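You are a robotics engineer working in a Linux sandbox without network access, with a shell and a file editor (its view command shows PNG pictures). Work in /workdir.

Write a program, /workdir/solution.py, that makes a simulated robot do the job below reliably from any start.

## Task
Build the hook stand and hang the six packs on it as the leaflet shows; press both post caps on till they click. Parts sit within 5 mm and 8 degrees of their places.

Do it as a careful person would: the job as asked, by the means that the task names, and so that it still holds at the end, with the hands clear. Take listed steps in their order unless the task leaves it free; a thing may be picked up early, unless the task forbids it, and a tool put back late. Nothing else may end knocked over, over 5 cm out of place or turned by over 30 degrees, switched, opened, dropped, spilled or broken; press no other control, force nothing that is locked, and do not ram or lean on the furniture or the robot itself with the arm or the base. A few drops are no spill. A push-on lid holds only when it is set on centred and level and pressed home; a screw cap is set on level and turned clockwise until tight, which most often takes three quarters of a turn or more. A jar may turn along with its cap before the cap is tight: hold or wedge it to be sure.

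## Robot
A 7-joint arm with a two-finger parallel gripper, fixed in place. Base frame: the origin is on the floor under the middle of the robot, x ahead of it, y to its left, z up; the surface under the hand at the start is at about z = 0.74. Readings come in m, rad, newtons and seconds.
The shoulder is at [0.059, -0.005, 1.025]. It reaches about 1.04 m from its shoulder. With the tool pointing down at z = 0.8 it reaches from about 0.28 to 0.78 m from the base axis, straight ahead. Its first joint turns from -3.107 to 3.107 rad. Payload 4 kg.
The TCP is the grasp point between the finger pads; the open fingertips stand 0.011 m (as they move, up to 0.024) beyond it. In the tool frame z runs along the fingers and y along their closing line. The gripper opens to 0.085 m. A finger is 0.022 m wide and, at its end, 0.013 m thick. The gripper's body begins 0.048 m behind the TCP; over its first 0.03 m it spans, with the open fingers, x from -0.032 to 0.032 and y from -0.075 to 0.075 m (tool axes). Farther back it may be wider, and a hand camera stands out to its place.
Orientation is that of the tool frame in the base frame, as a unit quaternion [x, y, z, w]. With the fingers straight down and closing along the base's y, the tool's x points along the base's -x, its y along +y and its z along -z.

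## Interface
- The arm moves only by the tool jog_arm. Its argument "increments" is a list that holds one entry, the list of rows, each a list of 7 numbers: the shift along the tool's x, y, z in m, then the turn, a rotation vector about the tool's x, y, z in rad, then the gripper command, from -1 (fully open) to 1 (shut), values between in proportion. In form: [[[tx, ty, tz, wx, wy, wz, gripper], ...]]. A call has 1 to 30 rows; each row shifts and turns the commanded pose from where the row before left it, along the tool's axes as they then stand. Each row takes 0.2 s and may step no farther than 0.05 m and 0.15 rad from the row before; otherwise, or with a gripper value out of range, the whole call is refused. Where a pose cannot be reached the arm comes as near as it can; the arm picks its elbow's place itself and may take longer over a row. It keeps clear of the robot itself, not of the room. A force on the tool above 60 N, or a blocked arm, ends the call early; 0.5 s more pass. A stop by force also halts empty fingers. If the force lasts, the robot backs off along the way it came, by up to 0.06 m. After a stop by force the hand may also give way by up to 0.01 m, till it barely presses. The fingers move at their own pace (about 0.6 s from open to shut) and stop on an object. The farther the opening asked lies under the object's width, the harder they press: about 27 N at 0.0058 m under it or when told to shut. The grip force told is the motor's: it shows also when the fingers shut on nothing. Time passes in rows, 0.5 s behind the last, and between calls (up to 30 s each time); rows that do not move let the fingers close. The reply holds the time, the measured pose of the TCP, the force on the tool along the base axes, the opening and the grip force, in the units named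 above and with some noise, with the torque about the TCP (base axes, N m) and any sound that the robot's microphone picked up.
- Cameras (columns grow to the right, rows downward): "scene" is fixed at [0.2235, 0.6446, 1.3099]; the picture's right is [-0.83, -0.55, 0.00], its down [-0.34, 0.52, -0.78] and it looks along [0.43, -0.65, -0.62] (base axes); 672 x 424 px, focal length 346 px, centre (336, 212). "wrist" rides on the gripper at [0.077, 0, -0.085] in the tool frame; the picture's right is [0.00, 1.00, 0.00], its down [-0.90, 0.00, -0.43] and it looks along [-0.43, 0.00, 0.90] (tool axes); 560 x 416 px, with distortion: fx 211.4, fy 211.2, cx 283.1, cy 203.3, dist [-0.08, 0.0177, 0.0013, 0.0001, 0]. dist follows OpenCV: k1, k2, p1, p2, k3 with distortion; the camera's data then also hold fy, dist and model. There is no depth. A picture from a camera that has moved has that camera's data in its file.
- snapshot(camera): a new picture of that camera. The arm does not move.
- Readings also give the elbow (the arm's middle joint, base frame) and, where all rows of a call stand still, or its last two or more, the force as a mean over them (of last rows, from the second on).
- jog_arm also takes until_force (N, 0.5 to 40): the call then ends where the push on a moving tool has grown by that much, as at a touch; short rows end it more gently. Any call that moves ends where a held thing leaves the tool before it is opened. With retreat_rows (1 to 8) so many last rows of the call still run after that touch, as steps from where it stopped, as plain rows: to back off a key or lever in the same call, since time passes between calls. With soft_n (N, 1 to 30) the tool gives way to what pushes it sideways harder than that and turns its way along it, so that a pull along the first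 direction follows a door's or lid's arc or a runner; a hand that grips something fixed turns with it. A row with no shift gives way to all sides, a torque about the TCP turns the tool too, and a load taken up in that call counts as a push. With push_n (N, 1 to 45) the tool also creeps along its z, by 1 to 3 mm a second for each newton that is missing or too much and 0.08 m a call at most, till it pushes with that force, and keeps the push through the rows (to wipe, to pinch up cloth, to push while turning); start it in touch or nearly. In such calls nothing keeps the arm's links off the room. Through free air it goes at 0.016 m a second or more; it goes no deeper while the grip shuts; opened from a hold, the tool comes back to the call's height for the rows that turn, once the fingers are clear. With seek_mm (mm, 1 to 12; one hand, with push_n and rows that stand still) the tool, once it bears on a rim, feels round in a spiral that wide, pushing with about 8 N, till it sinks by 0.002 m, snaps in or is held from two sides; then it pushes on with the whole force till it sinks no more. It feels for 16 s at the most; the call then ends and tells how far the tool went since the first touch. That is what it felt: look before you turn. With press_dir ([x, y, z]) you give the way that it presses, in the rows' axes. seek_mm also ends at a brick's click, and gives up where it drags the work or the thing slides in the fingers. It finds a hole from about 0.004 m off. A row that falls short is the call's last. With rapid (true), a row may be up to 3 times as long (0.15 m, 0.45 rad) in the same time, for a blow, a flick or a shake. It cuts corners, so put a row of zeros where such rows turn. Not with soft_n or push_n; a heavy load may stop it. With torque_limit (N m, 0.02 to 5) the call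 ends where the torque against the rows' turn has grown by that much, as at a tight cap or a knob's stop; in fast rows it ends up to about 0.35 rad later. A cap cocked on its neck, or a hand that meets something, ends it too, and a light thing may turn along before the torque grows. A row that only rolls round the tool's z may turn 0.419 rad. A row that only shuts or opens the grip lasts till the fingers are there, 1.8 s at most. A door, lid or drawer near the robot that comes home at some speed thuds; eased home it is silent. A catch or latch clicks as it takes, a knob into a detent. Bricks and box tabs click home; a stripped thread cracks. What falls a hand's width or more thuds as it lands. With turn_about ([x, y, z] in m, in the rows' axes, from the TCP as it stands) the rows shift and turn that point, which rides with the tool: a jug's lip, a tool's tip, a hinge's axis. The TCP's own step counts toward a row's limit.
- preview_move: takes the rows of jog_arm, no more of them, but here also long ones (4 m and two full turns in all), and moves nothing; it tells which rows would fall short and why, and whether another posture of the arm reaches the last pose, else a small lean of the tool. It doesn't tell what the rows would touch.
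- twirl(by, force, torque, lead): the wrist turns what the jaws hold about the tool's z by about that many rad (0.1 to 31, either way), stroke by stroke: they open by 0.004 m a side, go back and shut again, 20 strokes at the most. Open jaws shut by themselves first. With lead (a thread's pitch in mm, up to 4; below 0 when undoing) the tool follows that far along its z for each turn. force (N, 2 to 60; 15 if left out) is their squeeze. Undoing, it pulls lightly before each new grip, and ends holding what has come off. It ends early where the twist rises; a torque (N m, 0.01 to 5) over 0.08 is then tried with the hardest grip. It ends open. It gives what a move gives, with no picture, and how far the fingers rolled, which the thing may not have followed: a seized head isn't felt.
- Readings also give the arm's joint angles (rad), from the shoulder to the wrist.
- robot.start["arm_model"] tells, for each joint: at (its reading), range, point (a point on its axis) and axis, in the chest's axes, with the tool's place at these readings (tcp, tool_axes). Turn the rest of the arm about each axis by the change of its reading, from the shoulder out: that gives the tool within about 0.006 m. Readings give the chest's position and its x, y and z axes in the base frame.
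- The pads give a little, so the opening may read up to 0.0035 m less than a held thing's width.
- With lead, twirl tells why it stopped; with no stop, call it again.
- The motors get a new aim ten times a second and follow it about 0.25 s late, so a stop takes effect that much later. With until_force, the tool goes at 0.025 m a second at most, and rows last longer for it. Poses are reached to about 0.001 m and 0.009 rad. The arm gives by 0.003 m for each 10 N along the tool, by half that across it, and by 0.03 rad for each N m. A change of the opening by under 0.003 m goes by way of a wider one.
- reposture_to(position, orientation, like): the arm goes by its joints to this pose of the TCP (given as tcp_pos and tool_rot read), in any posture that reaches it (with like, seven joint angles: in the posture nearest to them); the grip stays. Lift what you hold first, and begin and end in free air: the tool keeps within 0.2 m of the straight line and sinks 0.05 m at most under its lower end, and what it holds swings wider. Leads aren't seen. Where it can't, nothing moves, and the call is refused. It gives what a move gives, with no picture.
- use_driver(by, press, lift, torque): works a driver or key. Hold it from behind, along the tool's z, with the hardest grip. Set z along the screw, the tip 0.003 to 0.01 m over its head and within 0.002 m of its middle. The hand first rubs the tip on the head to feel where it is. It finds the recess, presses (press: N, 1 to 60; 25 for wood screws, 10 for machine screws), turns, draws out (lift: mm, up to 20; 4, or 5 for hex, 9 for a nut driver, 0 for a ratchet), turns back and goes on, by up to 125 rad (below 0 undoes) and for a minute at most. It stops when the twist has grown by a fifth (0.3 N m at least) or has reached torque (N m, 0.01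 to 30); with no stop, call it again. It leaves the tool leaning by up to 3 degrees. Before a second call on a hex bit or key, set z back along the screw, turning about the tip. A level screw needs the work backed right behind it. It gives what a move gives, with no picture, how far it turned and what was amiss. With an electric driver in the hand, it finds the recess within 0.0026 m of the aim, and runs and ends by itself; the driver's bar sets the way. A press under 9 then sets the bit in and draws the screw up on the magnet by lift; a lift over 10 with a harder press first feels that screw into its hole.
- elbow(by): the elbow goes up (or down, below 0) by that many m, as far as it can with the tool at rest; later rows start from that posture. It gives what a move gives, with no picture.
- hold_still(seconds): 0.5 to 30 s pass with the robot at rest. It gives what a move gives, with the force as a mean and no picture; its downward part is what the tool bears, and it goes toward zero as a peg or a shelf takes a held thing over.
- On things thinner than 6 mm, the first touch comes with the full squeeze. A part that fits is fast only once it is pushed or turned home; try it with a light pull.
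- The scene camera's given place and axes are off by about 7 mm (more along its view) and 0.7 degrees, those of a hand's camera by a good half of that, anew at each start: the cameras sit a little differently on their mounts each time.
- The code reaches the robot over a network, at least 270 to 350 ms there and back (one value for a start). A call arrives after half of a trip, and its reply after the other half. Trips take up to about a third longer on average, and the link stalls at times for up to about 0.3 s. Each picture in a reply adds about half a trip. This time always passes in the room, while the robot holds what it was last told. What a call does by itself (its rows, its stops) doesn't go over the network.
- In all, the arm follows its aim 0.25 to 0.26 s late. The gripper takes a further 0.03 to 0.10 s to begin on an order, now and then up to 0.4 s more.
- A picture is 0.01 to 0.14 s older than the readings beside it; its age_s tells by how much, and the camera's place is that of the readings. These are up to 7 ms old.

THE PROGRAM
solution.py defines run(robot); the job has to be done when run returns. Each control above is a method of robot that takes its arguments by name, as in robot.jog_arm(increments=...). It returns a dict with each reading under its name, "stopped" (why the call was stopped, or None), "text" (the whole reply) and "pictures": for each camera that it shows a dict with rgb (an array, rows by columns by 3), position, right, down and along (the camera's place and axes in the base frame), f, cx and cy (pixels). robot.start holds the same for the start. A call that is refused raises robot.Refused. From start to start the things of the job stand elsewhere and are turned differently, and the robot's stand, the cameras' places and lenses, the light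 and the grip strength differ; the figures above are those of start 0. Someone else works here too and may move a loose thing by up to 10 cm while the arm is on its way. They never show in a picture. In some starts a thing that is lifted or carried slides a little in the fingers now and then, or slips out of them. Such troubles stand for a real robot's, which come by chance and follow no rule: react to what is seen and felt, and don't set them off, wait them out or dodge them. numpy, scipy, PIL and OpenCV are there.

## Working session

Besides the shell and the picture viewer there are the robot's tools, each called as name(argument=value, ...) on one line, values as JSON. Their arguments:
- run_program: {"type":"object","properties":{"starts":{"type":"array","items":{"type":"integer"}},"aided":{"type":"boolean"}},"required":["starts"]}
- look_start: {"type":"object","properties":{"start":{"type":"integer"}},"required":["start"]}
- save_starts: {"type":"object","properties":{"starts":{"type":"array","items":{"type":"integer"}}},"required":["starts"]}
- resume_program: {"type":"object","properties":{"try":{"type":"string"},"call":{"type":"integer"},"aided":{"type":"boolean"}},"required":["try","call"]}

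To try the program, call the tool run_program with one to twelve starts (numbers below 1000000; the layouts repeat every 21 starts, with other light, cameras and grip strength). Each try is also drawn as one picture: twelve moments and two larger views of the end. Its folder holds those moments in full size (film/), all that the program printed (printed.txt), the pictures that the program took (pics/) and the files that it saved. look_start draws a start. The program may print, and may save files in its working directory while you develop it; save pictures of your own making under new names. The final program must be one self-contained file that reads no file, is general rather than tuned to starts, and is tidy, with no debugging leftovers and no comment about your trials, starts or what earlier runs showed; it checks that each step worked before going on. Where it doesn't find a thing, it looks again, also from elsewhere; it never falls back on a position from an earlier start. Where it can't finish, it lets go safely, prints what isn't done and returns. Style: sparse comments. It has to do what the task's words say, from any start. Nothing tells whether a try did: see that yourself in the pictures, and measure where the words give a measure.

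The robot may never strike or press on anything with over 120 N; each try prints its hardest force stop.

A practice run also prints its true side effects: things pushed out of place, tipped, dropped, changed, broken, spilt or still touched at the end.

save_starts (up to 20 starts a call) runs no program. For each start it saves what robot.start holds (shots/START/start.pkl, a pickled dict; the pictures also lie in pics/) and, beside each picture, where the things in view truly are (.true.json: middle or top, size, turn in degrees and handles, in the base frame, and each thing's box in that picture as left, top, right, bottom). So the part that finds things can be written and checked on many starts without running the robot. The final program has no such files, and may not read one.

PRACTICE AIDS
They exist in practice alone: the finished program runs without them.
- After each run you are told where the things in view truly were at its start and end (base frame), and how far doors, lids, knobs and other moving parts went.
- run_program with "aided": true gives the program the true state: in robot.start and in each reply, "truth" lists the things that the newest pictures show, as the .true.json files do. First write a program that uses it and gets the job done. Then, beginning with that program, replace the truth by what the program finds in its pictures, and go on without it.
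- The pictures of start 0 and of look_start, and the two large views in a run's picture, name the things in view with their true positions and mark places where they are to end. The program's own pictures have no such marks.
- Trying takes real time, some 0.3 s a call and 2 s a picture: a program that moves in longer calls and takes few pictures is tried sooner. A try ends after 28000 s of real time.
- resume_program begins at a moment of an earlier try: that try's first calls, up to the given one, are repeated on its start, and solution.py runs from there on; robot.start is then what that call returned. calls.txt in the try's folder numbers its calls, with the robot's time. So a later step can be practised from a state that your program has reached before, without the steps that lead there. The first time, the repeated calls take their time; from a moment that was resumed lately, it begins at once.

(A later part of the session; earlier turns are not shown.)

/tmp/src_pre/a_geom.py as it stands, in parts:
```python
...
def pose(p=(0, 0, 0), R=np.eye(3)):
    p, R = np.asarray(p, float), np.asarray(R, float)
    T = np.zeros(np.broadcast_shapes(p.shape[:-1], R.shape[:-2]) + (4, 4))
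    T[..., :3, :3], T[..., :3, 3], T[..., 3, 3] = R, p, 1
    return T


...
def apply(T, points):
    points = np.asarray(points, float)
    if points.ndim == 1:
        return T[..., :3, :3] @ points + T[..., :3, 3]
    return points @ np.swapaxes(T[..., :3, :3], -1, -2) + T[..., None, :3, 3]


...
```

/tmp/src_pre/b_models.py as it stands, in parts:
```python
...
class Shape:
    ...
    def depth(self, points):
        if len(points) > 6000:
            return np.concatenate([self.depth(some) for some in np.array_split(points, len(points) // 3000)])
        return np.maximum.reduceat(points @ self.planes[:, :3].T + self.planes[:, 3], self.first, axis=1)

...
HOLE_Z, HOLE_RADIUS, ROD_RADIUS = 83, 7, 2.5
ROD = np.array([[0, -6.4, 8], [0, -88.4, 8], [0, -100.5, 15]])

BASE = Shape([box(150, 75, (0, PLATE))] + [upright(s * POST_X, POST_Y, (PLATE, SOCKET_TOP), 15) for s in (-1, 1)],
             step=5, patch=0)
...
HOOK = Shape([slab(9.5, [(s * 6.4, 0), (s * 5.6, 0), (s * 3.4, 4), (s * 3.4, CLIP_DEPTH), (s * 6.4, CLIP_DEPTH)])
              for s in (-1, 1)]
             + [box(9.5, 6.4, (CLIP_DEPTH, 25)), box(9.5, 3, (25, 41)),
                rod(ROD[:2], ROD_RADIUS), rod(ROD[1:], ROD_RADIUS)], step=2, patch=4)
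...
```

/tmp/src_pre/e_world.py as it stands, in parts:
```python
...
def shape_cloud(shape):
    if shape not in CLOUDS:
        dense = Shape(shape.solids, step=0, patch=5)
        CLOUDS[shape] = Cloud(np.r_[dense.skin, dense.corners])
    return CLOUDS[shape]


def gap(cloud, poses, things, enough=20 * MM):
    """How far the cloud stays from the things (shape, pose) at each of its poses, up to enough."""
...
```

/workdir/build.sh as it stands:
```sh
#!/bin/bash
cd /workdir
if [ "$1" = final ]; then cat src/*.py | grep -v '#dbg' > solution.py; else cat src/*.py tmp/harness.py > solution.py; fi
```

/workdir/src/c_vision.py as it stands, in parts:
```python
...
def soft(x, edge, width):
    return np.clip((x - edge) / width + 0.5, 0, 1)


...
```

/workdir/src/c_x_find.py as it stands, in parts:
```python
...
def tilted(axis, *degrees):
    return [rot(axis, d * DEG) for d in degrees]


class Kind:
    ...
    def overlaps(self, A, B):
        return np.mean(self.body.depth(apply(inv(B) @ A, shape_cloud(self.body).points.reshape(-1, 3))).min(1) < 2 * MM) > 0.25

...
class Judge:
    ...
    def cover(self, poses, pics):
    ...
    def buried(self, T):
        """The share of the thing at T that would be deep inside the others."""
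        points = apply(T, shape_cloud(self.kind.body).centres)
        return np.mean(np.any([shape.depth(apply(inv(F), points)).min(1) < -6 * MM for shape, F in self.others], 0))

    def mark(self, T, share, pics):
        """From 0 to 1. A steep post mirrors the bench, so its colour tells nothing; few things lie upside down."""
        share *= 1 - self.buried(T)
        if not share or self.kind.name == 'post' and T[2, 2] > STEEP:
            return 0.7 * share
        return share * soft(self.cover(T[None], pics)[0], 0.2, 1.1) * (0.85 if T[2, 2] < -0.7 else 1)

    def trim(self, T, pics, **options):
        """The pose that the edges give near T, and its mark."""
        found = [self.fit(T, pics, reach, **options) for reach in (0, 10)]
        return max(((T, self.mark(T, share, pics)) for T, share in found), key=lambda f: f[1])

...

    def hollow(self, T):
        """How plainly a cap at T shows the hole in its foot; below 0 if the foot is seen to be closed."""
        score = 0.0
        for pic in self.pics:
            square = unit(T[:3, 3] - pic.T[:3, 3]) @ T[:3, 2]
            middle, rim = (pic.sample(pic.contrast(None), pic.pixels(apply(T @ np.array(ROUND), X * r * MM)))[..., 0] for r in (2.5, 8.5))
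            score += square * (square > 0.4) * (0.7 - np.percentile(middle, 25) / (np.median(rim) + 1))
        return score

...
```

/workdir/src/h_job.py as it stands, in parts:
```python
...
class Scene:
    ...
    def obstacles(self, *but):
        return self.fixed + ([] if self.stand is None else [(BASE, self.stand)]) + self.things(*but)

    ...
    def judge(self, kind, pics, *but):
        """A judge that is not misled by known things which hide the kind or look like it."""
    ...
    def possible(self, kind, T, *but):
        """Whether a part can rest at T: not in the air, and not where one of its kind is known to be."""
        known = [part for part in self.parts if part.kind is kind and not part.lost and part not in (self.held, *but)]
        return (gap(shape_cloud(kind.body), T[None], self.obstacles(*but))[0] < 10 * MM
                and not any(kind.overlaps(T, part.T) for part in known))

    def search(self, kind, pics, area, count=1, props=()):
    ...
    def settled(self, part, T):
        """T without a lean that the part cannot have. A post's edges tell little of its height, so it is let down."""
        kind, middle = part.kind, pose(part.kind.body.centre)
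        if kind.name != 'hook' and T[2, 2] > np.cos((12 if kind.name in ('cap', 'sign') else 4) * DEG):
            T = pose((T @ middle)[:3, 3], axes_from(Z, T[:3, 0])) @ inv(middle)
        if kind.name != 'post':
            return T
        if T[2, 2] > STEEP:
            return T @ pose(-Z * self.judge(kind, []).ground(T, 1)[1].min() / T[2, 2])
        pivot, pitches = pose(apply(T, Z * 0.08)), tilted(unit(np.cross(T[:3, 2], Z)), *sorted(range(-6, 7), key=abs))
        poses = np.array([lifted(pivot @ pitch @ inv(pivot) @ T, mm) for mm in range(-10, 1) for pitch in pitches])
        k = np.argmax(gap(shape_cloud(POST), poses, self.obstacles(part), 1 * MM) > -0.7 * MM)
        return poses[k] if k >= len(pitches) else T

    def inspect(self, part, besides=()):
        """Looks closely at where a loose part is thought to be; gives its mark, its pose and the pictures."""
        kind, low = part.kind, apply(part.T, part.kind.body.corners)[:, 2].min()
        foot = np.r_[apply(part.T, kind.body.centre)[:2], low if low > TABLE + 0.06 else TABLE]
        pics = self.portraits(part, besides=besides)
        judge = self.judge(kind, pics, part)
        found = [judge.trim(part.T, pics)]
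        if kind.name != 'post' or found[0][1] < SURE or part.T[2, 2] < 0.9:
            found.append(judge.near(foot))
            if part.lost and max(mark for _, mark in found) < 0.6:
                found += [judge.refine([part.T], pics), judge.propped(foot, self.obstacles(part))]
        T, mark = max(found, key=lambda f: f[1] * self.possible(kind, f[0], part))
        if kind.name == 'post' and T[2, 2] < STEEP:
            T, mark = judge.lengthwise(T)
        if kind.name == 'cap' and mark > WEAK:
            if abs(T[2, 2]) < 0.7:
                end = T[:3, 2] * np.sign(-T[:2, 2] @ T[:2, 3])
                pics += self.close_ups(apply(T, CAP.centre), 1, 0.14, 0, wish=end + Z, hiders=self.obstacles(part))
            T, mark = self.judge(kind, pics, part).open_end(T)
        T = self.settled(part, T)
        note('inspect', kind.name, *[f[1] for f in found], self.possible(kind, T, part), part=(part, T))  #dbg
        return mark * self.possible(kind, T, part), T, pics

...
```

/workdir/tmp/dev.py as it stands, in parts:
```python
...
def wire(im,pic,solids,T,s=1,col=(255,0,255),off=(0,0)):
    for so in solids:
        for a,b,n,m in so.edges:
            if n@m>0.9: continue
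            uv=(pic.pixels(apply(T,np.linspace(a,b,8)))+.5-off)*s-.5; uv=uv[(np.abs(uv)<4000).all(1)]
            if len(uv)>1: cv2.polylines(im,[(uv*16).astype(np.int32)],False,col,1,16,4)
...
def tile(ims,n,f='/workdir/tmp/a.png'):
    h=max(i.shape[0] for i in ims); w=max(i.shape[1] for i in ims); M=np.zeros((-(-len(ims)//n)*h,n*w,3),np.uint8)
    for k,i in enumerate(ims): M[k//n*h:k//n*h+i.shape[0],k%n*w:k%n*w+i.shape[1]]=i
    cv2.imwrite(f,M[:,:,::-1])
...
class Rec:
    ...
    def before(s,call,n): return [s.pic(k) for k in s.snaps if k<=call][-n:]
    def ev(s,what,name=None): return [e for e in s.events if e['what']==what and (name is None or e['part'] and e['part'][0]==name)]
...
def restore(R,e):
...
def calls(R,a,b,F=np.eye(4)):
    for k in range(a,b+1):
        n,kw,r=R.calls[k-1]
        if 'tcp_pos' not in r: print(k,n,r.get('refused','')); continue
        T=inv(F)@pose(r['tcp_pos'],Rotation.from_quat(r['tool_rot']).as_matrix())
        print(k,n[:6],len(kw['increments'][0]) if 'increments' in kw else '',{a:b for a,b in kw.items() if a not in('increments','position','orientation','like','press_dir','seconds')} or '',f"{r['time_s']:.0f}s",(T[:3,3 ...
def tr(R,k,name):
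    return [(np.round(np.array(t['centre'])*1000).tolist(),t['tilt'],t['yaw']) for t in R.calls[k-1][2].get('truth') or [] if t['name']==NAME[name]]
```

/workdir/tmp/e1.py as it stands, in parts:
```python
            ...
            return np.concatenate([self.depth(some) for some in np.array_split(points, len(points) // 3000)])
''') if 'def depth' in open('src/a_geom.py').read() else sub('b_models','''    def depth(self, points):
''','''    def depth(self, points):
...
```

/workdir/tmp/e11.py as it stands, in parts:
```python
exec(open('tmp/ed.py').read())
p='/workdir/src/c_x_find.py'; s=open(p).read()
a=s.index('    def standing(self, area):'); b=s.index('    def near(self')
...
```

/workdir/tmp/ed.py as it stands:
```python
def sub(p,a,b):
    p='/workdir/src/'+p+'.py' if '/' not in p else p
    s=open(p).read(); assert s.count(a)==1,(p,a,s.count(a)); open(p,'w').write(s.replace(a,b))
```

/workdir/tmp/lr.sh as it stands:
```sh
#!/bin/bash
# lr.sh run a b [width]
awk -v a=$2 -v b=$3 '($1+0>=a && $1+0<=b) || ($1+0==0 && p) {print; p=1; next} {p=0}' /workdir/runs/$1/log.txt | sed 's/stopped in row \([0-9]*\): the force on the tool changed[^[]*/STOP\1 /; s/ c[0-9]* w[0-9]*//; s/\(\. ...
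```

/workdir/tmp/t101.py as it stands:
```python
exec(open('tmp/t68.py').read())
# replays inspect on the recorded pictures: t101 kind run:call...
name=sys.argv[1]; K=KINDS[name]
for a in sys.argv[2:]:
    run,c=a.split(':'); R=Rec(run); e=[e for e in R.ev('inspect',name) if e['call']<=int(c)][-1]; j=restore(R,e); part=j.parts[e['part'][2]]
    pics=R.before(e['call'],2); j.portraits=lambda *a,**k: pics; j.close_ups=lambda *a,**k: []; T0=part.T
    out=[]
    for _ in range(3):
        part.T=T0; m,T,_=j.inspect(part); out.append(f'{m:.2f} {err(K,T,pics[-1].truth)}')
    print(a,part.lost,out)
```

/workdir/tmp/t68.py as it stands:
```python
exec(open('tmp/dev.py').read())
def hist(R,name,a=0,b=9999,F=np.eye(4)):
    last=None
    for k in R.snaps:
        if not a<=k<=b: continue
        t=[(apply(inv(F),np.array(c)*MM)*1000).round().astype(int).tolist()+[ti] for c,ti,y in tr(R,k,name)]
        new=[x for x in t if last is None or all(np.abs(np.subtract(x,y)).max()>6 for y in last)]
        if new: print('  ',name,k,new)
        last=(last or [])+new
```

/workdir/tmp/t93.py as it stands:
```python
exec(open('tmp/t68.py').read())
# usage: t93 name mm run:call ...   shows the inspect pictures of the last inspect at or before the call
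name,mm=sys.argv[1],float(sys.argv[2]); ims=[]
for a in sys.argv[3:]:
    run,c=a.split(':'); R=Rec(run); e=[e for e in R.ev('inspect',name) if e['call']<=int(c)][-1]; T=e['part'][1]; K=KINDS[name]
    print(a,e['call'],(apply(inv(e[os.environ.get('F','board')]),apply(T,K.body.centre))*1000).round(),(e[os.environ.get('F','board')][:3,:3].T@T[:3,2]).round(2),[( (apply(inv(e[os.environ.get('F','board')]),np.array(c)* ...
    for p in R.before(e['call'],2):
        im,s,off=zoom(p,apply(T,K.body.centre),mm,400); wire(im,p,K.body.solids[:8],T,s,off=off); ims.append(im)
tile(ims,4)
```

```bash
cd /workdir && export OMP_NUM_THREADS=1 OPENBLAS_NUM_THREADS=1; sed -n '50,70p' src/e_world.py; grep -n "def depth" -A8 src/b_models.py; python3 - <<'E'
exec(open('tmp/ed.py').read())
s=open('src/e_world.py').read()
s+='''

def upheld(cloud, weight, poses, things):
    """Whether, at each pose, a body has its middle of weight over the points at which it touches the things."""
    points = apply(poses, cloud.points.reshape(-1, 3))
    touch = np.any([shape.depth(apply(inv(T), points.reshape(-1, 3))).min(1) < 5 * MM for shape, T in things
                    if gap(cloud, poses, [(shape, T)], 6 * MM).min() < 5 * MM] + [np.zeros(points.size // 3, bool)], 0)
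    arms = (points - apply(poses, weight[None])) @ rot(Z, np.arange(16) * np.pi / 8)[:, :3, 0].T
    return np.where(touch.reshape(len(poses), -1, 1), arms, -1).max(1).min(1) > -3 * MM
'''
open('src/e_world.py','w').write(s)
sub('b_models',"ROD = np.array([[0, -6.4, 8], [0, -88.4, 8], [0, -100.5, 15]])\n","ROD = np.array([[0, -6.4, 8], [0, -88.4, 8], [0, -100.5, 15]])\nHOOK_WEIGHT = np.array([0, -14.7, 18]) * MM\n")
sub('c_x_find','''    def hollow(self, T):''','''    def about_rod(self, T, props):
        """Poses, with their marks, in which a hook could rest on the props (shape, pose) with its rod along that of T."""
        middle, cloud = pose((ROD[0] + ROD[1]) / 2 * MM), shape_cloud(HOOK)
        poses = T @ middle @ np.array([flip @ roll @ at(y=y) for flip in tilted(Z, 0, 180) for roll in tilted(Y, *range(0, 360, 30))
                                       for y in range(-36, 37, 4)]) @ inv(middle)
        poses, chosen = poses[(gap(cloud, poses, props) > -6 * MM) & upheld(cloud, HOOK_WEIGHT, poses, props)], []
        for A in poses[np.argsort(-self.cover(np.r_[T[None], poses], self.pics)[1:])]:
            chosen += [A] * all(np.any(np.greater(self.kind.off(A, B), (6 * MM, 0.6))) for B in chosen)
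        return [self.trim(A, self.pics) for A in chosen[:10]]

    def hollow(self, T):''')
sub('h_job','''        T, mark = max(found, key=lambda f: f[1] * self.possible(kind, f[0], part))
''','''        T, mark = max(found, key=lambda f: f[1] * self.possible(kind, f[0], part))
        if kind.name == 'hook' and mark > 0.1 and (part.lost or mark * self.possible(kind, T, part) < CERTAIN):
            found += judge.about_rod(T, self.obstacles(part))
            T, mark = max(found, key=lambda f: f[1] * self.possible(kind, f[0], part))
''')
sub('h_job','''        """Whether a part can rest at T: not in the air, and not where one of its kind is known to be."""
        known = [part for part in self.parts if part.kind is kind and not part.lost and part not in (self.held, *but)]
        return (gap(shape_cloud(kind.body), T[None], self.obstacles(*but))[0] < 10 * MM
                and not any(kind.overlaps(T, part.T) for part in known))
''','''        """0 where a part would be in the air or where one of its kind is known to be; under 1 where a hook would tip."""
        known = [part for part in self.parts if part.kind is kind and not part.lost and part not in (self.held, *but)]
        cloud, things = shape_cloud(kind.body), self.obstacles(*but)
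        if gap(cloud, T[None], things)[0] > 10 * MM or any(kind.overlaps(T, part.T) for part in known):
            return 0
        return 1 if kind.name != 'hook' or upheld(cloud, HOOK_WEIGHT, T[None], things)[0] else 0.6
''')
E
./build.sh; time python3 tmp/t101.py hook 023_start162:{382,473,507,514,532,540,562,818,826,869,943,1000,1024} 019_start154:{336,370} 023_start165:{281,420} 023_start166:485 018_start144:394
```

```text
            for s in range(0, len(i), 400):
                local = apply(back @ poses[i[s:s + 400]], cloud.points[k[s:s + 400]])
                np.minimum.at(least, i[s:s + 400], shape.depth(local.reshape(-1, 3)).reshape(len(local), -1).min(1))
    return least


def arm_gap(joints, things):
    """How far the arm's links stay from the things; joints holds points on its axes."""
    s = np.linspace(0, 1, 7)[:, None]
    points = np.concatenate([joints[:, None, a] * (1 - s) + joints[:, None, b] * s for a, b in ((2, 3), (3, 5), (5, 6))], 1)
    least = np.full(len(points), np.inf)
    for shape, T in things:
        if (np.linalg.norm(points - apply(T, shape.centre), axis=2) < shape.radius + 0.08).any():
            depth = shape.depth(apply(inv(T), points.reshape(-1, 3))).reshape(len(points), -1)
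            least = np.minimum(least, depth.min(1) - 0.05)
    return least

58:    def depth(self, points):
59-        if len(points) > 6000:
60-            return np.concatenate([self.depth(some) for some in np.array_split(points, len(points) // 3000)])
61-        return np.maximum.reduceat(points @ self.planes[:, :3].T + self.planes[:, 3], self.first, axis=1)
62-
63-    def _sample_edges(self, marks, step):
64-        rows = []
65-        lines = [(k, *e) for k, s in enumerate(self.solids) for e in s.edges]
66-        for k, a, b, n, m in lines + [(-1, np.array(a) * MM, np.array(b) * MM, n, m) for a, b, n, m in marks]:
023_start162:382 True ['0.45 1,0,2 t167/166', '0.48 1,3,2 t162/166', '0.47 1,2,2 t165/166']
023_start162:473 False ['0.36 0,-3,2 t156/166', '0.41 1,-0,1 t164/166', '0.39 1,1,1 t166/166']
023_start162:507 True ['0.29 22,-10,3 t172/160', '0.33 15,-0,28 t38/160', '0.28 18,-13,5 t97/160']
023_start162:514 True ['0.25 15,1,15 t7/160', '0.29 14,-4,20 t17/160', '0.25 14,1,14 t6/160']
023_start162:532 True ['0.40 20,-4,24 t19/160', '0.39 20,-4,24 t18/160', '0.40 20,-4,24 t18/160']
023_start162:540 True ['0.55 19,-3,24 t17/160', '0.59 19,-3,24 t17/160', '0.58 19,-2,24 t17/160']
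023_start162:562 False ['0.11 -2,-2,6 t172/162', '0.10 -3,-0,4 t169/162', '0.11 -2,-2,6 t172/162']
023_start162:818 True ['0.34 2,1,1 t161/162', '0.34 2,1,1 t161/162', '0.34 2,1,1 t161/162']
023_start162:826 True ['0.11 0,6,3 t148/162', '0.12 1,4,2 t154/162', '0.15 1,4,1 t155/162']
023_start162:869 True ['0.30 2,1,1 t161/162', '0.30 2,1,1 t161/162', '0.30 2,0,1 t160/162']
023_start162:943 False ['0.31 3,3,3 t158/160', '0.30 3,3,3 t158/160', '0.31 3,3,3 t158/160']
023_start162:1000 False ['0.20 3,7,4 t145/160', '0.22 18,-11,12 t90/160', '0.23 5,0,2 t163/160']
023_start162:1024 False ['0.00 13,14,25 t17/165', '0.00 13,14,25 t17/165', '0.00 13,14,25 t17/165']
019_start154:336 True ['0.44 -1,2,2 t162/165', '0.44 -1,2,2 t162/165', '0.41 -1,2,1 t166/165']
019_start154:370 True ['0.20 FALSE[ 313 -100  787]', '0.33 FALSE[296 -95 786]', '0.05 FALSE[316 -52 787]']
023_start165:281 False ['0.33 -1,0,-1 t5/5', '0.33 -1,0,-0 t5/5', '0.33 -1,0,-0 t5/5']
023_start165:420 True ['0.57 -1,0,-1 t6/7', '0.57 -1,0,-1 t6/7', '0.57 -1,0,-1 t6/7']
023_start166:485 False ['0.28 -2,-1,5 t93/91', '0.44 -1,-2,2 t101/91', '0.27 -2,-1,4 t93/91']
018_start144:394 False ['0.31 1,0,-0 t5/5', '0.31 1,0,-0 t5/5', '0.31 1,0,-0 t5/5']
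real	1m39.749s
user	1m35.873s
sys	0m0.873s
```

```bash
cd /workdir && export OMP_NUM_THREADS=1 OPENBLAS_NUM_THREADS=1; python3 - <<'E'
exec(open('tmp/ed.py').read())
sub('h_job','''        """0 where a part would be in the air or where one of its kind is known to be; under 1 where a hook would tip."""
        known = [part for part in self.parts if part.kind is kind and not part.lost and part not in (self.held, *but)]
        cloud, things = shape_cloud(kind.body), self.obstacles(*but)
        if gap(cloud, T[None], things)[0] > 10 * MM or any(kind.overlaps(T, part.T) for part in known):
            return 0
        return 1 if kind.name != 'hook' or upheld(cloud, HOOK_WEIGHT, T[None], things)[0] else 0.6
''','''        """Whether a part can rest at T: not in the air, and not where one of its kind is known to be."""
        known = [part for part in self.parts if part.kind is kind and not part.lost and part not in (self.held, *but)]
        return (gap(shape_cloud(kind.body), T[None], self.obstacles(*but))[0] < 10 * MM
                and not any(kind.overlaps(T, part.T) for part in known))
''')
sub('h_job','''        T, mark = max(found, key=lambda f: f[1] * self.possible(kind, f[0], part))
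        if kind.name == 'hook' and mark > 0.1 and (part.lost or mark * self.possible(kind, T, part) < CERTAIN):
            found += judge.about_rod(T, self.obstacles(part))
            T, mark = max(found, key=lambda f: f[1] * self.possible(kind, f[0], part))
''','''        T, mark = max(found, key=merit)
        if kind.name == 'hook' and mark > 0.1 and (part.lost or merit((T, mark)) < CERTAIN):
            T, mark = max(found + judge.about_rod(T, self.obstacles(part)), key=merit)
''')
sub('h_job','''        kind, low = part.kind, apply(part.T, part.kind.body.corners)[:, 2].min()
''','''        def merit(sighting):
            T, mark = sighting
            tips = kind.name == 'hook' and not upheld(shape_cloud(HOOK), HOOK_WEIGHT, T[None], self.obstacles(part))[0]
            return mark * self.possible(kind, T, part) * (0.6 if tips else 1)

        kind, low = part.kind, apply(part.T, part.kind.body.corners)[:, 2].min()
''')
E
./build.sh; time python3 tmp/t101.py hook 023_start162:{382,473,943} 023_start165:{281,420} 023_start166:485 018_start144:394 019_start153:{263,440,977} 023_start161:354 023_start163:{357,379} 023_start169:488
```

```text
023_start162:382 True ['0.45 1,0,2 t167/166', '0.48 1,3,2 t162/166', '0.47 1,2,2 t165/166']
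023_start162:473 False ['0.36 0,-3,2 t156/166', '0.41 1,-0,1 t164/166', '0.39 1,1,1 t166/166']
023_start162:943 False ['0.31 3,3,3 t158/160', '0.31 3,3,3 t158/160', '0.31 3,3,3 t158/160']
023_start165:281 False ['0.56 -1,0,-1 t5/5', '0.56 -1,0,-0 t5/5', '0.56 -1,0,-0 t5/5']
023_start165:420 True ['0.57 -1,0,-1 t6/7', '0.57 -1,0,-2 t6/7', '0.57 -1,0,-1 t6/7']
023_start166:485 False ['0.46 -2,-1,5 t93/91', '0.50 -2,-1,7 t88/91', '0.44 -1,-2,2 t101/91']
018_start144:394 False ['0.52 1,0,-0 t5/5', '0.52 1,0,-0 t5/5', '0.52 1,0,-0 t5/5']
019_start153:263 False ['0.48 -1,1,3 t80/90', '0.50 -1,1,1 t90/90', '0.46 -1,1,4 t76/90']
019_start153:440 True ['0.58 -0,1,0 t89/90', '0.58 -0,1,0 t89/90', '0.59 -0,1,0 t89/90']
019_start153:977 True ['0.11 FALSE[171 852 796]', '0.14 FALSE[182 852 799]', '0.12 FALSE[180 856 795]']
023_start161:354 True ['0.45 1,-1,1 t83/84', '0.45 1,-1,1 t81/84', '0.45 1,-1,1 t83/84']
023_start163:357 True ['0.55 1,-1,4 t77/90', '0.54 1,-1,4 t78/90', '0.55 1,-1,4 t78/90']
023_start163:379 False ['0.57 1,-1,4 t79/90', '0.57 1,-1,4 t79/90', '0.57 1,-1,4 t79/90']
023_start169:488 False ['0.67 1,-2,7 t72/90', '0.67 1,-2,7 t72/90', '0.67 1,-2,7 t72/90']
real	1m27.801s
user	1m24.653s
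sys	0m0.872s
```

```bash
cd /workdir && tmp/lr.sh 023_start159 112 300 140 | grep -v "neighbour\|site "
```

```text
112 266s STAGED post [51.7 -662.1 327.2] 
113 271s TROUBLE the part left the fingers None 
123 287s inspect post 0.20 0.00 0.28 0.27 True  <err -103.4,194.0,85.8 t33/90>
130 299s inspect post 0.15 0.00 0.14 0.19 True  <err 15.1,0.2,84.1 t24/90>
136 309s candidate post 0.35 [0.5 -0.1 0.7]  <err -88.3,213.0,86.0 t32/90>
143 329s inspect post 0.11 0.20 0.27 0.26 True  <err -92.7,212.4,89.4 t28/90>
143 329s candidate post 0.33 [0.4 -0.3 0.7]  <err -18.4,6.9,1.4 t91/90>
151 353s inspect post 0.36 0.44 0.38 0.44 True  <err -2.7,0.4,9.9 t97/90>
151 353s review 
151 353s --- a post 
158 375s inspect post 0.33 0.29 True  <err -4.9,-0.7,-0.2 t90/90>
164 387s candidate post 0.24 [0.5 -0.2 0.7]  <err 27.8,146.9,96.9 t1/90>
172 405s inspect post 0.18 0.00 0.24 0.31 True  <err 119.8,265.6,86.3 t19/90>
179 424s inspect post 0.07 0.00 0.20 0.13 True  <err 168.3,-294.7,-7.8 t8/0>
179 424s candidate post 0.20 [0.4 -0.4 0.7]  <err -123.9,-22.1,86.5 t21/90>
186 447s inspect post 0.14 0.11 0.13 0.10 True  <err -121.5,-20.7,84.4 t23/90>
193 462s candidate post 0.48 [0.4 -0.3 0.7]  <err -0.5,0.8,0.1 t90/90>
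201 488s inspect post 0.41 0.37 0.42 0.42 True  <err -9.7,3.5,11.7 t97/90>
209 512s inspect post 0.31 0.39 0.41 0.42 True  <err -2.2,1.4,7.4 t93/90>
209 512s plan post 3.58 72 False 74 0.09 
214 528s pick post 72 0.45 [1.0 6.5] [4.0 8.5 -3.6 49.9 0.7 22.0]  <err 2.7,4.2,3.8 t90/90>
217 534s grip None 16 15.50 21.20 [-0.2 -0.1 1.2] [0.8 -0.3 -0.2 0.8 1.2 -3.0] 
226 553s in hand 0.27 0.45 [-21.4 -0.0 21.7 0.1 35.7 -0.0]  <err 1.2,3.0,-32.7 t2/179>
226 553s stand 0.93 0.25 [0.1 0.1 -0.0 -0.0 -0.0 0.5] 
230 566s in 0 False [-18.4 0.8 21.2 -1.9 -3.9 1.1] [-0.3 -0.1 -1.1] False 
235 576s in hand 0.47 0.51 [-0.2 -0.0 -0.2 0.1 3.8 0.1]  <err -0.1,2.0,-32.3 t0/178>
235 576s stand 0.92 0.30 [-0.1 0.1 -0.0 -0.0 -0.0 1.0] 
238 586s in 0 False [-19.7 0.6 20.4 -0.2 0.7 1.9] [0.1 0.3 -1.1] False 
243 595s in hand 0.49 0.52 [-0.2 0.0 -0.2 0.0 3.5 0.1]  <err 0.2,1.2,-31.6 t0/178>
243 595s stand 0.92 0.14 [-0.1 0.0 -0.0 -0.0 -0.0 0.2] 
246 605s in 0 False [-18.8 -0.2 21.1 -0.7 4.6 3.6] [-0.6 -1.0 -0.8] False 
248 612s TROUBLE the part does not go in None 
254 621s in hand 0.48 0.49 [-0.3 0.0 -0.2 0.1 4.4 0.1]  <err -0.5,2.0,-31.5 t0/178>
256 627s set down None [1.1 2.3 -10.0 4.9 -1.8 -2.4] 
259 632s review 
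259 632s --- a post 
268 656s inspect post 0.13 0.00 True  <err 61.3,-91.0,88.8 t0/90>
274 665s candidate post 0.45 [0.4 0.5 0.7]  <err -2.0,2.6,-0.9 t90/90>
281 689s inspect post 0.43 0.46 0.46 0.22 True  <err -2.7,2.6,3.6 t90/90>
288 706s inspect hook 0.21 0.58 True  <err 0.1,1.4,-1.1 t6/5>
288 706s plan post 4.45 67 False 74 0.11 
295 723s pick post 67 0.59 [0.3 4.5] [-2.4 5.1 -0.1 6.3 -7.1 -62.1]  <err 0.5,1.5,-0.7 t90/90>
299 730s grip None 16 15.50 21.00 [1.1 -0.7 -0.4] [-0.2 0.3 0.2 2.8 0.8 -1.9] 
```

```bash
cd /workdir && export OMP_NUM_THREADS=1 OPENBLAS_NUM_THREADS=1; python3 tmp/t93.py post 260 023_start159:151 023_start159:158 023_start159:201 023_start159:209
```

```text
023_start159:151 151 [ 123. -205.   18.] [-0.96  0.27 -0.12] [([125.0, -205.0, 8.0], 90, -108.0), ([93.0, 413.0, 105.0], 0, -79.0)]
023_start159:158 158 [ 120. -206.    8.] [ 0.96 -0.28  0.01] [([125.0, -205.0, 8.0], 90, -108.0), ([93.0, 413.0, 105.0], 0, -79.0)]
023_start159:201 201 [ 116. -202.   20.] [-0.95  0.29 -0.12] [([125.0, -205.0, 8.0], 90, -108.0), ([93.0, 413.0, 105.0], 0, -79.0)]
023_start159:209 209 [ 123. -204.   16.] [-0.96  0.28 -0.06] [([125.0, -205.0, 8.0], 90, -108.0), ([93.0, 413.0, 105.0], 0, -79.0)]
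```

View /workdir/tmp/a.png

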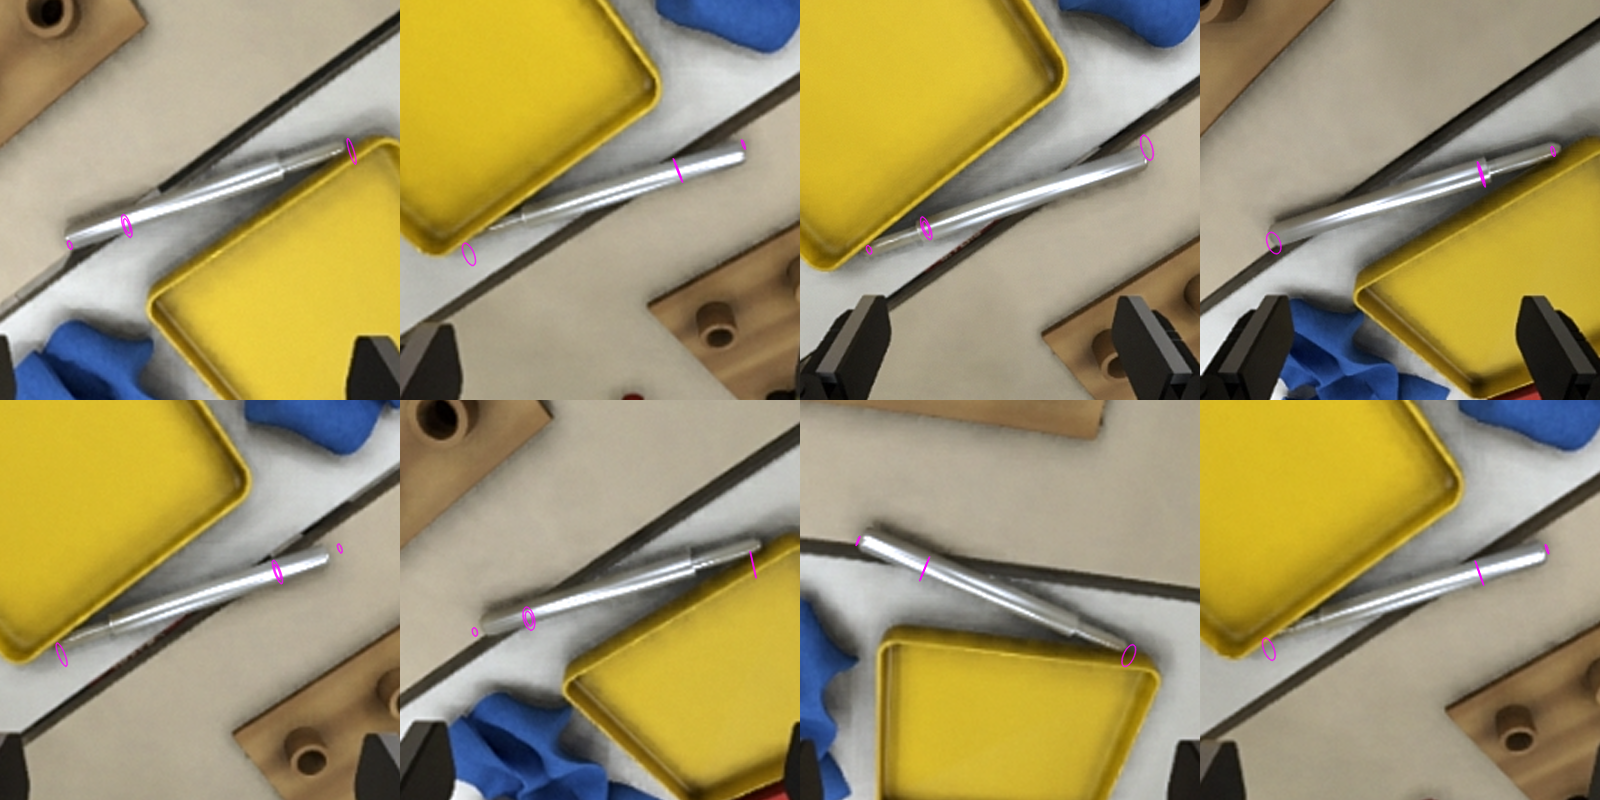

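```bash
cd /workdir && export OMP_NUM_THREADS=1 OPENBLAS_NUM_THREADS=1; python3 - <<'E'
exec(open('tmp/ed.py').read())
sub('c_x_find','''        share *= 1 - self.buried(T)
        if not share or self.kind.name == 'post' and T[2, 2] > STEEP:
            return 0.7 * share
        return share * soft(self.cover(T[None], pics)[0], 0.2, 1.1) * (0.85 if T[2, 2] < -0.7 else 1)
''','''        share *= (1 - self.buried(T)) * (0.85 if T[2, 2] < -0.7 else 1)
        if not share or self.kind.name == 'post' and abs(T[2, 2]) > STEEP:
            return 0.7 * share
        return share * soft(self.cover(T[None], pics)[0], 0.2, 1.1)
''')
sub('h_job','''        if T[2, 2] > STEEP:
            return T @''','''        if abs(T[2, 2]) > STEEP:
            return T @''')
sub('h_job','''T[2, 2] < STEEP:''','''abs(T[2, 2]) < STEEP:''')
E
./build.sh; cat > tmp/t104.py <<'E'
exec(open('tmp/t68.py').read())
import glob
K=KINDS['post']; out=[]
for d in sorted(glob.glob('runs/019_*')+glob.glob('runs/023_*')):
    R=Rec(d[5:])
    for e in R.ev('sight','post'):
        j=restore(R,e); part=j.parts[e['part'][2]]; pics=R.before(e['call'],2); J=j.judge(K,pics,part); T=e['part'][1]
        out.append((round(J.trim(T,pics)[1],2),round(J.trim(T@K.mistaken[1,0],pics)[1],2)))
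print(sorted(out,key=lambda o:o[0]/o[1]))
E
python3 tmp/t104.py
```

```text
[(np.float64(0.42), np.float64(0.31)), (np.float64(0.43), np.float64(0.31)), (np.float64(0.44), np.float64(0.31)), (np.float64(0.47), np.float64(0.33)), (np.float64(0.41), np.float64(0.28)), (np.float64(0.43), np.float64(0.29)), (np.float64(0.45), np.float64(0.3)), (np.float64(0.47), np.float64(0.31)), (np.float64(0.44), np.float64(0.29)), (np.float64(0.49), np.float64(0.32)), (np.float64(0.46), np.float64(0.3)), (np.float64(0.46), np.float64(0.3)), (np.float64(0.48), np.float64(0.31)), (np.float64(0.45), np.float64(0.29)), (np.float64(0.45), np.float64(0.29)), (np.float64(0.45), np.float64(0.29)), (np.float64(0.42), np.float64(0.27)), (np.float64(0.42), np.float64(0.27)), (np.float64(0.47), np.float64(0.3)), (np.float64(0.44), np.float64(0.28)), (np.float64(0.44), np.float64(0.28)), (np.float64(0.41), np.float64(0.26)), (np.float64(0.41), np.float64(0.26)), (np.float64(0.41), np.float64(0.26)), (np.float64(0.46), np.float64(0.29)), (np.float64(0.46), np.float64(0.29)), (np.float64(0.43), np.float64(0.27)), (np.float64(0.43), np.float64(0.27)), (np.float64(0.43), np.float64(0.27)), (np.float64(0.43), np.float64(0.27)), (np.float64(0.48), np.float64(0.3)), (np.float64(0.47), np.float64(0.29)), (np.float64(0.47), np.float64(0.29)), (np.float64(0.44), np.float64(0.27)), (np.float64(0.49), np.float64(0.3)), (np.float64(0.49), np.float64(0.3)), (np.float64(0.46), np.float64(0.28)), (np.float64(0.46), np.float64(0.28)), (np.float64(0.51), np.float64(0.31)), (np.float64(0.45), np.float64(0.27)), (np.float64(0.47), np.float64(0.28)), (np.float64(0.46), np.float64(0.27)), (np.float64(0.46), np.float64(0.27)), (np.float64(0.48), np.float64(0.28)), (np.float64(0.39), np.float64(0.22))]
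```

```bash
cd /workdir && tmp/lr.sh 023_start166 67 200 140 | grep -v "neighbour\|site "; echo; tmp/lr.sh 023_start169 835 1040 130 | grep -v "neighbour\|site \|lean\|sight"
```

```text
67 157s STAGED post [125.5 -662.6 278.8] 
68 162s TROUBLE the part left the fingers None 
78 178s inspect post 0.16 0.45 0.21 0.66 True  <err 41.4,-10.1,5.7 t80/99>
78 178s review 
78 178s --- a post 
86 203s inspect post 0.42 0.58 True  <err 4.3,3.3,-6.7 t93/99>
86 203s plan post 17.73 177 True 76 0.11 
92 226s pick post 177 0.35 [1.1 8.0] [4.7 4.8 1.0 22.0 -22.1 39.4]  <err 2.8,1.5,-3.7 t94/99>
95 232s grip None 16 15.80 27.20 [-0.4 0.0 -0.3] [0.0 0.4 0.8 -1.3 -0.2 -0.0] 
101 252s in hand 0.40 0.45 [-9.1 0.1 0.9 -0.1 367.1 0.4]  <err -3.9,0.5,-25.0 t111/96>
103 258s set down STOP8 [-0.6 -1.3 0.6 1.9 0.3 0.3] 
106 262s --- a post 
116 287s inspect post 0.47 True  <err 1.4,-0.2,-0.0 t0/0>
124 307s inspect post 0.50 0.55 True  <err 1.0,0.4,0.2 t90/90>
124 307s plan post 0.18 0 False 76 0.13 
129 321s pick post 0 0.67 [1.6 7.1] [-0.1 0.3 0.2 -1.1 1.4 40.2]  <err 1.5,0.2,0.2 t0/0>
133 328s grip None 16 15.50 26.60 [0.7 0.1 0.1] [0.4 0.4 -0.2 -1.9 -0.7 -1.1] 
139 340s in hand 0.76 0.76 [0.0 0.0 0.0 1.0 0.3 -0.0]  <err 1.4,0.3,0.6 t0/1>
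139 340s stand 0.90 0.74 [0.0 -0.5 -0.0 -0.0 -0.0 -1.0] 
143 350s in 0 True [0.3 1.2 -0.4 4.4 0.3 3.2] [-0.3 0.3 0.9] False 
155 375s sight post 0.42 1.21 0.23 [0.6 0.4 -0.6 -0.9 3.9 -0.0]  <err 1.2,-1.2,-0.3 t0/0>
155 375s --- a post 
162 391s inspect post 0.49 0.51 True  <err 0.8,-0.4,-0.4 t90/90>
162 391s plan post 5.45 58 False 78 0.08 
167 403s pick post 58 0.60 [0.1 2.0] [2.7 0.6 0.0 0.9 -16.3 14.3]  <err 0.9,0.8,0.0 t90/90>
171 410s grip None 16 15.80 26.20 [-0.2 0.3 0.2] [0.2 -0.8 -0.3 -0.4 1.0 -0.3] 
177 428s in hand 0.29 0.29 [-0.0 0.0 0.0 -0.3 0.7 -0.6]  <err 0.7,0.5,-40.7 t0/1>
177 428s TROUBLE the part is not held as it should be None 
188 453s in hand 0.23 0.23 [-0.0 0.0 -0.0 -0.1 0.7 -0.7]  <err 1.0,-0.5,-40.0 t0/0>
190 459s set down None [0.1 -1.1 -10.1 -4.6 1.7 -0.0] 
193 463s review 
193 463s --- a post 

843 1860s --- the front green pack 
851 1885s inspect green 0.77 0.77 True  <err 0.5,-0.5,0.1 t25/25>
851 1885s plan green 4.48 64 False 22 0.91 
857 1908s pick green 64 0.84 [0.2 10.7] [-0.2 -0.0 0.1 -0.2 2.5 0.9]  <err 0.6,-0.5,0.1 t25/25>
860 1914s grip None 50 49.00 40.80 [-1.4 -0.3 0.3] [0.4 -0.1 -0.1 -0.6 -2.5 3.0] 
861 1916s TROUBLE the part cannot be put there as it is held None 
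864 1925s !! reposture_to thud the held thing left the tool; the commanded pose is now the measured one 
871 1937s candidate green 0.82 [0.4 0.3 0.7]  <err 0.5,-0.8,-0.7 t95/95>
878 1954s inspect green 0.85 0.85 True  <err 0.3,-0.8,-0.2 t96/95>
878 1954s review 
901 2002s --- the front green pack 
909 2022s inspect green 0.85 0.85 True  <err 0.5,-0.8,-0.3 t96/95>
909 2022s plan green 16.05 55 True 20 1.07 
914 2035s pick green 55 0.71 [0.3 6.2] [0.0 -0.2 -0.1 -1.6 -0.4 3.7]  <err 0.5,-0.8,-0.4 t96/95>
919 2043s grip None 50 49.40 41.60 [-0.2 0.2 2.1] [-0.1 0.0 -0.8 2.2 3.9 1.2] 
925 2062s in hand 0.76 0.76 [-0.0 -0.0 0.3 -0.0 5.1 -0.4]  <err -0.1,-0.9,-0.1 t90/90>
927 2068s set down STOP9 [-0.3 0.2 -0.1 -5.6 -2.1 0.3] 
930 2072s --- the front green pack 
938 2093s inspect green 0.77 0.77 True  <err 0.6,-1.0,0.2 t91/90>
938 2093s plan green 7.52 186 True 18 1.01 
944 2105s pick green 186 0.81 [0.2 8.8] [0.0 -0.2 -0.0 -3.2 1.1 0.0]  <err 0.6,-1.0,0.1 t91/90>
948 2112s grip None 50 48.90 41.10 [0.8 -0.5 0.0] [-0.0 -0.3 -0.4 2.2 -4.8 3.0] 
956 2132s in hand 0.09 0.68 [3.7 0.0 6.5 -0.3 -38.6 -0.1]  <err 1.1,-2.0,0.1 t2/3>
958 2137s set down STOP8 [0.0 0.4 -0.0 3.5 2.3 -1.5] 
961 2141s --- the front green pack 
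971 2163s inspect green 0.83 0.84 True  <err -0.0,-1.1,-0.1 t0/0>
971 2163s plan green 2.29 166 False 20 1.02 
976 2174s pick green 166 0.71 [0.1 4.1] [-0.0 -0.0 0.0 -0.2 -0.0 -0.6]  <err -0.0,-1.1,-0.0 t0/0>
981 2183s grip None 50 49.20 41.10 [-0.9 0.3 1.1] [-0.3 -0.0 1.1 5.9 -5.7 4.4] 
987 2198s in hand 0.69 0.69 [0.2 -0.0 0.3 0.2 -3.9 -0.1]  <err 0.5,-0.4,-0.0 t0/0>
987 2198s stand 0.93 0.27 [0.0 -0.0 -0.0 0.0 0.0 1.0] 
992 2207s thread False [-0.1 0.4 0.1] [-0.4 -0.4 -1.4] 
1005 2226s --- the header sign 
1014 2242s inspect sign 0.82 0.83 True  <err -0.0,-1.3,-0.1 t0/0>
1014 2242s plan sign 0.23 6 False 27 0.16 
1019 2250s pick sign 6 0.98 [0.4 2.1] [0.1 -0.5 -0.0 -8.6 -0.0 -0.2]  <err 0.0,-1.4,-0.1 t0/0>
1024 2258s grip None 4 3.90 37.80 [0.7 0.9 0.2] [-0.2 0.1 0.5 2.1 1.9 -0.7] 
1029 2270s STOPPED Traceback (most recent call last): |   File "solution.py", line 2535, in run |     job.build() |     ~~~~~~~~~^
1029 2270s end MB 284 
```

```bash
cd /workdir && export OMP_NUM_THREADS=1 OPENBLAS_NUM_THREADS=1; sed -n '/^def calls/,/^def tr(/p' tmp/dev.py; cat > tmp/t105.py <<'E'
exec(open('tmp/t68.py').read())
run,a,b=sys.argv[1],int(sys.argv[2]),int(sys.argv[3]); R=Rec(run); calls(R,a,b); ims=[]
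for e in R.events:
    if e['what'] in('in hand','pick') and a<=e['call']<=b+12:
        name,T,_=e['part']; p=R.before(e['call'],1)[0]; im=cv2.resize(p.raw,None,fx=1.3,fy=1.3); wire(im,p,KINDS[name].body.solids[:8],T,1.3); ims.append(im)
        print(e['what'],e['call'],tr(R,e['call'],name),(inv(T)@p.tool)[:3,2:].T.round(3).tolist())
tile(ims,2)
E
python3 tmp/t105.py 023_start166 167 178; tmp/lr.sh 023_start166 193 300 140 | grep -v "neighbour\|site "
```

```text
def calls(R,a,b,F=np.eye(4)):
    for k in range(a,b+1):
        n,kw,r=R.calls[k-1]
        if 'tcp_pos' not in r: print(k,n,r.get('refused','')); continue
        T=inv(F)@pose(r['tcp_pos'],Rotation.from_quat(r['tool_rot']).as_matrix())
        print(k,n[:6],len(kw['increments'][0]) if 'increments' in kw else '',{a:b for a,b in kw.items() if a not in('increments','position','orientation','like','press_dir','seconds')} or '',f"{r['time_s']:.0f}s",(T[:3,3]*1000).round(1),'z',T[:3,2].round(2),'x',T[:3,0].round(2),'F',r['contact_force'],'op',round(r['opening']*1000,1),(r['stopped'] or '')[:40],r.get('heard') or '')
def tr(R,k,name):
167 snapshot 
168 jog_ar 1  404s [ 648.9 -212.6  813.4] z [-0.26 -0.   -0.97] x [ 0.97 -0.01 -0.26] F [0.0, -0.6, -0.1] op 38.4  
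169 jog_ar 5 {'until_force': 5} 407s [ 636.  -213.4  770.4] z [-0.26 -0.01 -0.97] x [ 0.97 -0.01 -0.26] F [-0.8, -0.3, -0.2] op 38.4  
170 jog_ar 2  409s [ 637.2 -213.   770.7] z [-0.26 -0.01 -0.97] x [ 0.97 -0.01 -0.26] F [-0.3, -0.7, 0.5] op 38.4  
171 jog_ar 1  410s [ 637.5 -212.1  770.8] z [-0.26 -0.   -0.97] x [ 0.97 -0.01 -0.26] F [-0.2, 0.3, 0.2] op 15.8  
172 jog_ar 5 {'until_force': 15} 413s [ 638.1 -212.5  816.2] z [-0.26 -0.01 -0.97] x [ 0.97 -0.01 -0.26] F [-0.2, -0.4, -0.5] op 15.8  
173 repost   415s [ 517.8 -173.1  976.7] z [-0.26 -0.01 -0.97] x [ 0.97 -0.01 -0.26] F [-0.8, 0.1, -1.4] op 15.8  
174 repost   425s [ 564.6  108.  1019.4] z [ 0.39 -0.88 -0.26] x [ 0.11 -0.24  0.97] F [0.3, -0.7, -1.4] op 15.8  
175 repost   426s [564.4 107.9 969.5] z [ 0.4  -0.88 -0.26] x [ 0.11 -0.24  0.97] F [-0.1, 0.0, -1.0] op 15.8  
176 hold_s   428s [564.4 107.9 969.8] z [ 0.4  -0.88 -0.26] x [ 0.11 -0.24  0.97] F [-1.7, 0.3, -1.6] op 15.8  
177 snapshot 
178 hold_s   430s [564.4 107.9 969.8] z [ 0.4  -0.88 -0.26] x [ 0.11 -0.24  0.97] F [-0.4, -0.1, -1.0] op 15.8  
pick 167 [([599.0, 343.0, 845.0], 0, -6.0), ([603.0, -213.0, 748.0], 90, 90.0)] [[-0.02, -0.966, -0.258], [0.001, 0.08, 0.147]]
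in hand 177 [([599.0, 343.0, 845.0], 0, -6.0), ([574.0, 87.0, 976.0], 1, -21.0)] [[-0.0, 0.966, -0.259], [-0.0, -0.023, 0.131]]
in hand 188 [([599.0, 343.0, 845.0], 0, -6.0), ([404.0, 368.0, 925.0], 0, -180.0)] [[-0.001, 0.966, -0.259], [-0.0, -0.023, 0.131]]
193 463s review 
193 463s --- a post 
202 489s inspect post 0.52 True  <err 1.5,0.2,0.0 t0/0>
202 489s plan post 0.20 0 False 78 0.12 
208 515s pick post 0 0.74 [0.3 5.2] [-0.1 0.4 -0.2 2.4 0.7 1.8]  <err 1.4,0.3,-0.2 t0/0>
212 522s grip None 16 15.90 27.10 [-0.5 -0.1 -0.4] [0.1 0.2 -0.2 2.0 4.0 -2.4] 
218 532s in hand 0.96 0.97 [0.1 0.1 0.0 0.1 1.6 -0.0]  <err 1.0,0.2,0.1 t0/0>
218 532s stand 0.93 0.41 [-0.1 -0.3 -0.0 0.0 -0.0 0.2] 
220 540s in 0 True [0.8 -0.4 0.6 1.6 0.7 2.5] [0.2 0.1 0.5] False 
234 565s sight post 0.45 0.49 0.56 [1.3 0.6 -0.1 4.3 -8.8 -0.0]  <err 1.3,-0.4,0.2 t1/0>
234 565s --- the notched bar 
242 584s inspect bar 0.91 0.91 True  <err 0.3,-0.5,0.2 t0/0>
242 584s plan bar 0.53 13 False 131 0.09 
247 595s pick bar 13 0.68 [0.4 7.7] [-0.1 0.0 -0.1 -7.6 0.3 -1.0]  <err 0.2,-0.4,0.2 t0/0>
250 600s grip None 6 5.90 26.80 [-0.2 0.3 0.0] [0.0 0.1 -0.5 2.0 -2.0 2.5] 
251 603s !! jog_arm None stopped in row 5: the held thing left the tool; the commanded pose is now the measured one 
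251 603s TROUBLE the part left the fingers stopped in row 5: the held thing left the tool; the commanded pose is now the measured one 
259 615s candidate bar 0.77 [0.4 0.0 0.7]  <err 1.1,0.1,-0.0 t0/0>
266 629s inspect bar 0.91 0.90 True  <err 0.8,0.0,0.0 t0/0>
266 629s review 
266 629s --- the notched bar 
273 642s inspect bar 0.91 0.90 True  <err 0.7,0.0,0.3 t0/0>
273 642s plan bar 0.47 12 False 131 0.11 
278 651s pick bar 12 0.66 [0.4 2.3] [-0.0 -0.0 -0.1 -4.1 0.3 -0.9]  <err 0.6,0.1,0.2 t0/0>
281 657s grip None 6 6.10 26.20 [-0.9 -0.1 -0.1] [-0.8 0.5 -0.1 2.0 2.0 -1.4] 
286 668s in hand 0.57 0.57 [-0.1 0.0 0.1 -0.3 -1.7 1.6]  <err 0.5,-0.1,-0.0 t0/0>
286 668s stand 0.90 0.74 [0.1 -0.5 -0.0 0.0 -0.0 -1.8] 
290 677s in 0 True [-0.3 -0.5 0.4 -5.8 0.9 0.4] [-1.1 -0.9 0.8] False 
300 696s sight bar 0.83 0.24 0.08 [0.0 -0.1 0.1 1.1 0.5 0.5]  <err 0.9,0.4,0.4 t0/0>
300 696s --- a post cap 
```

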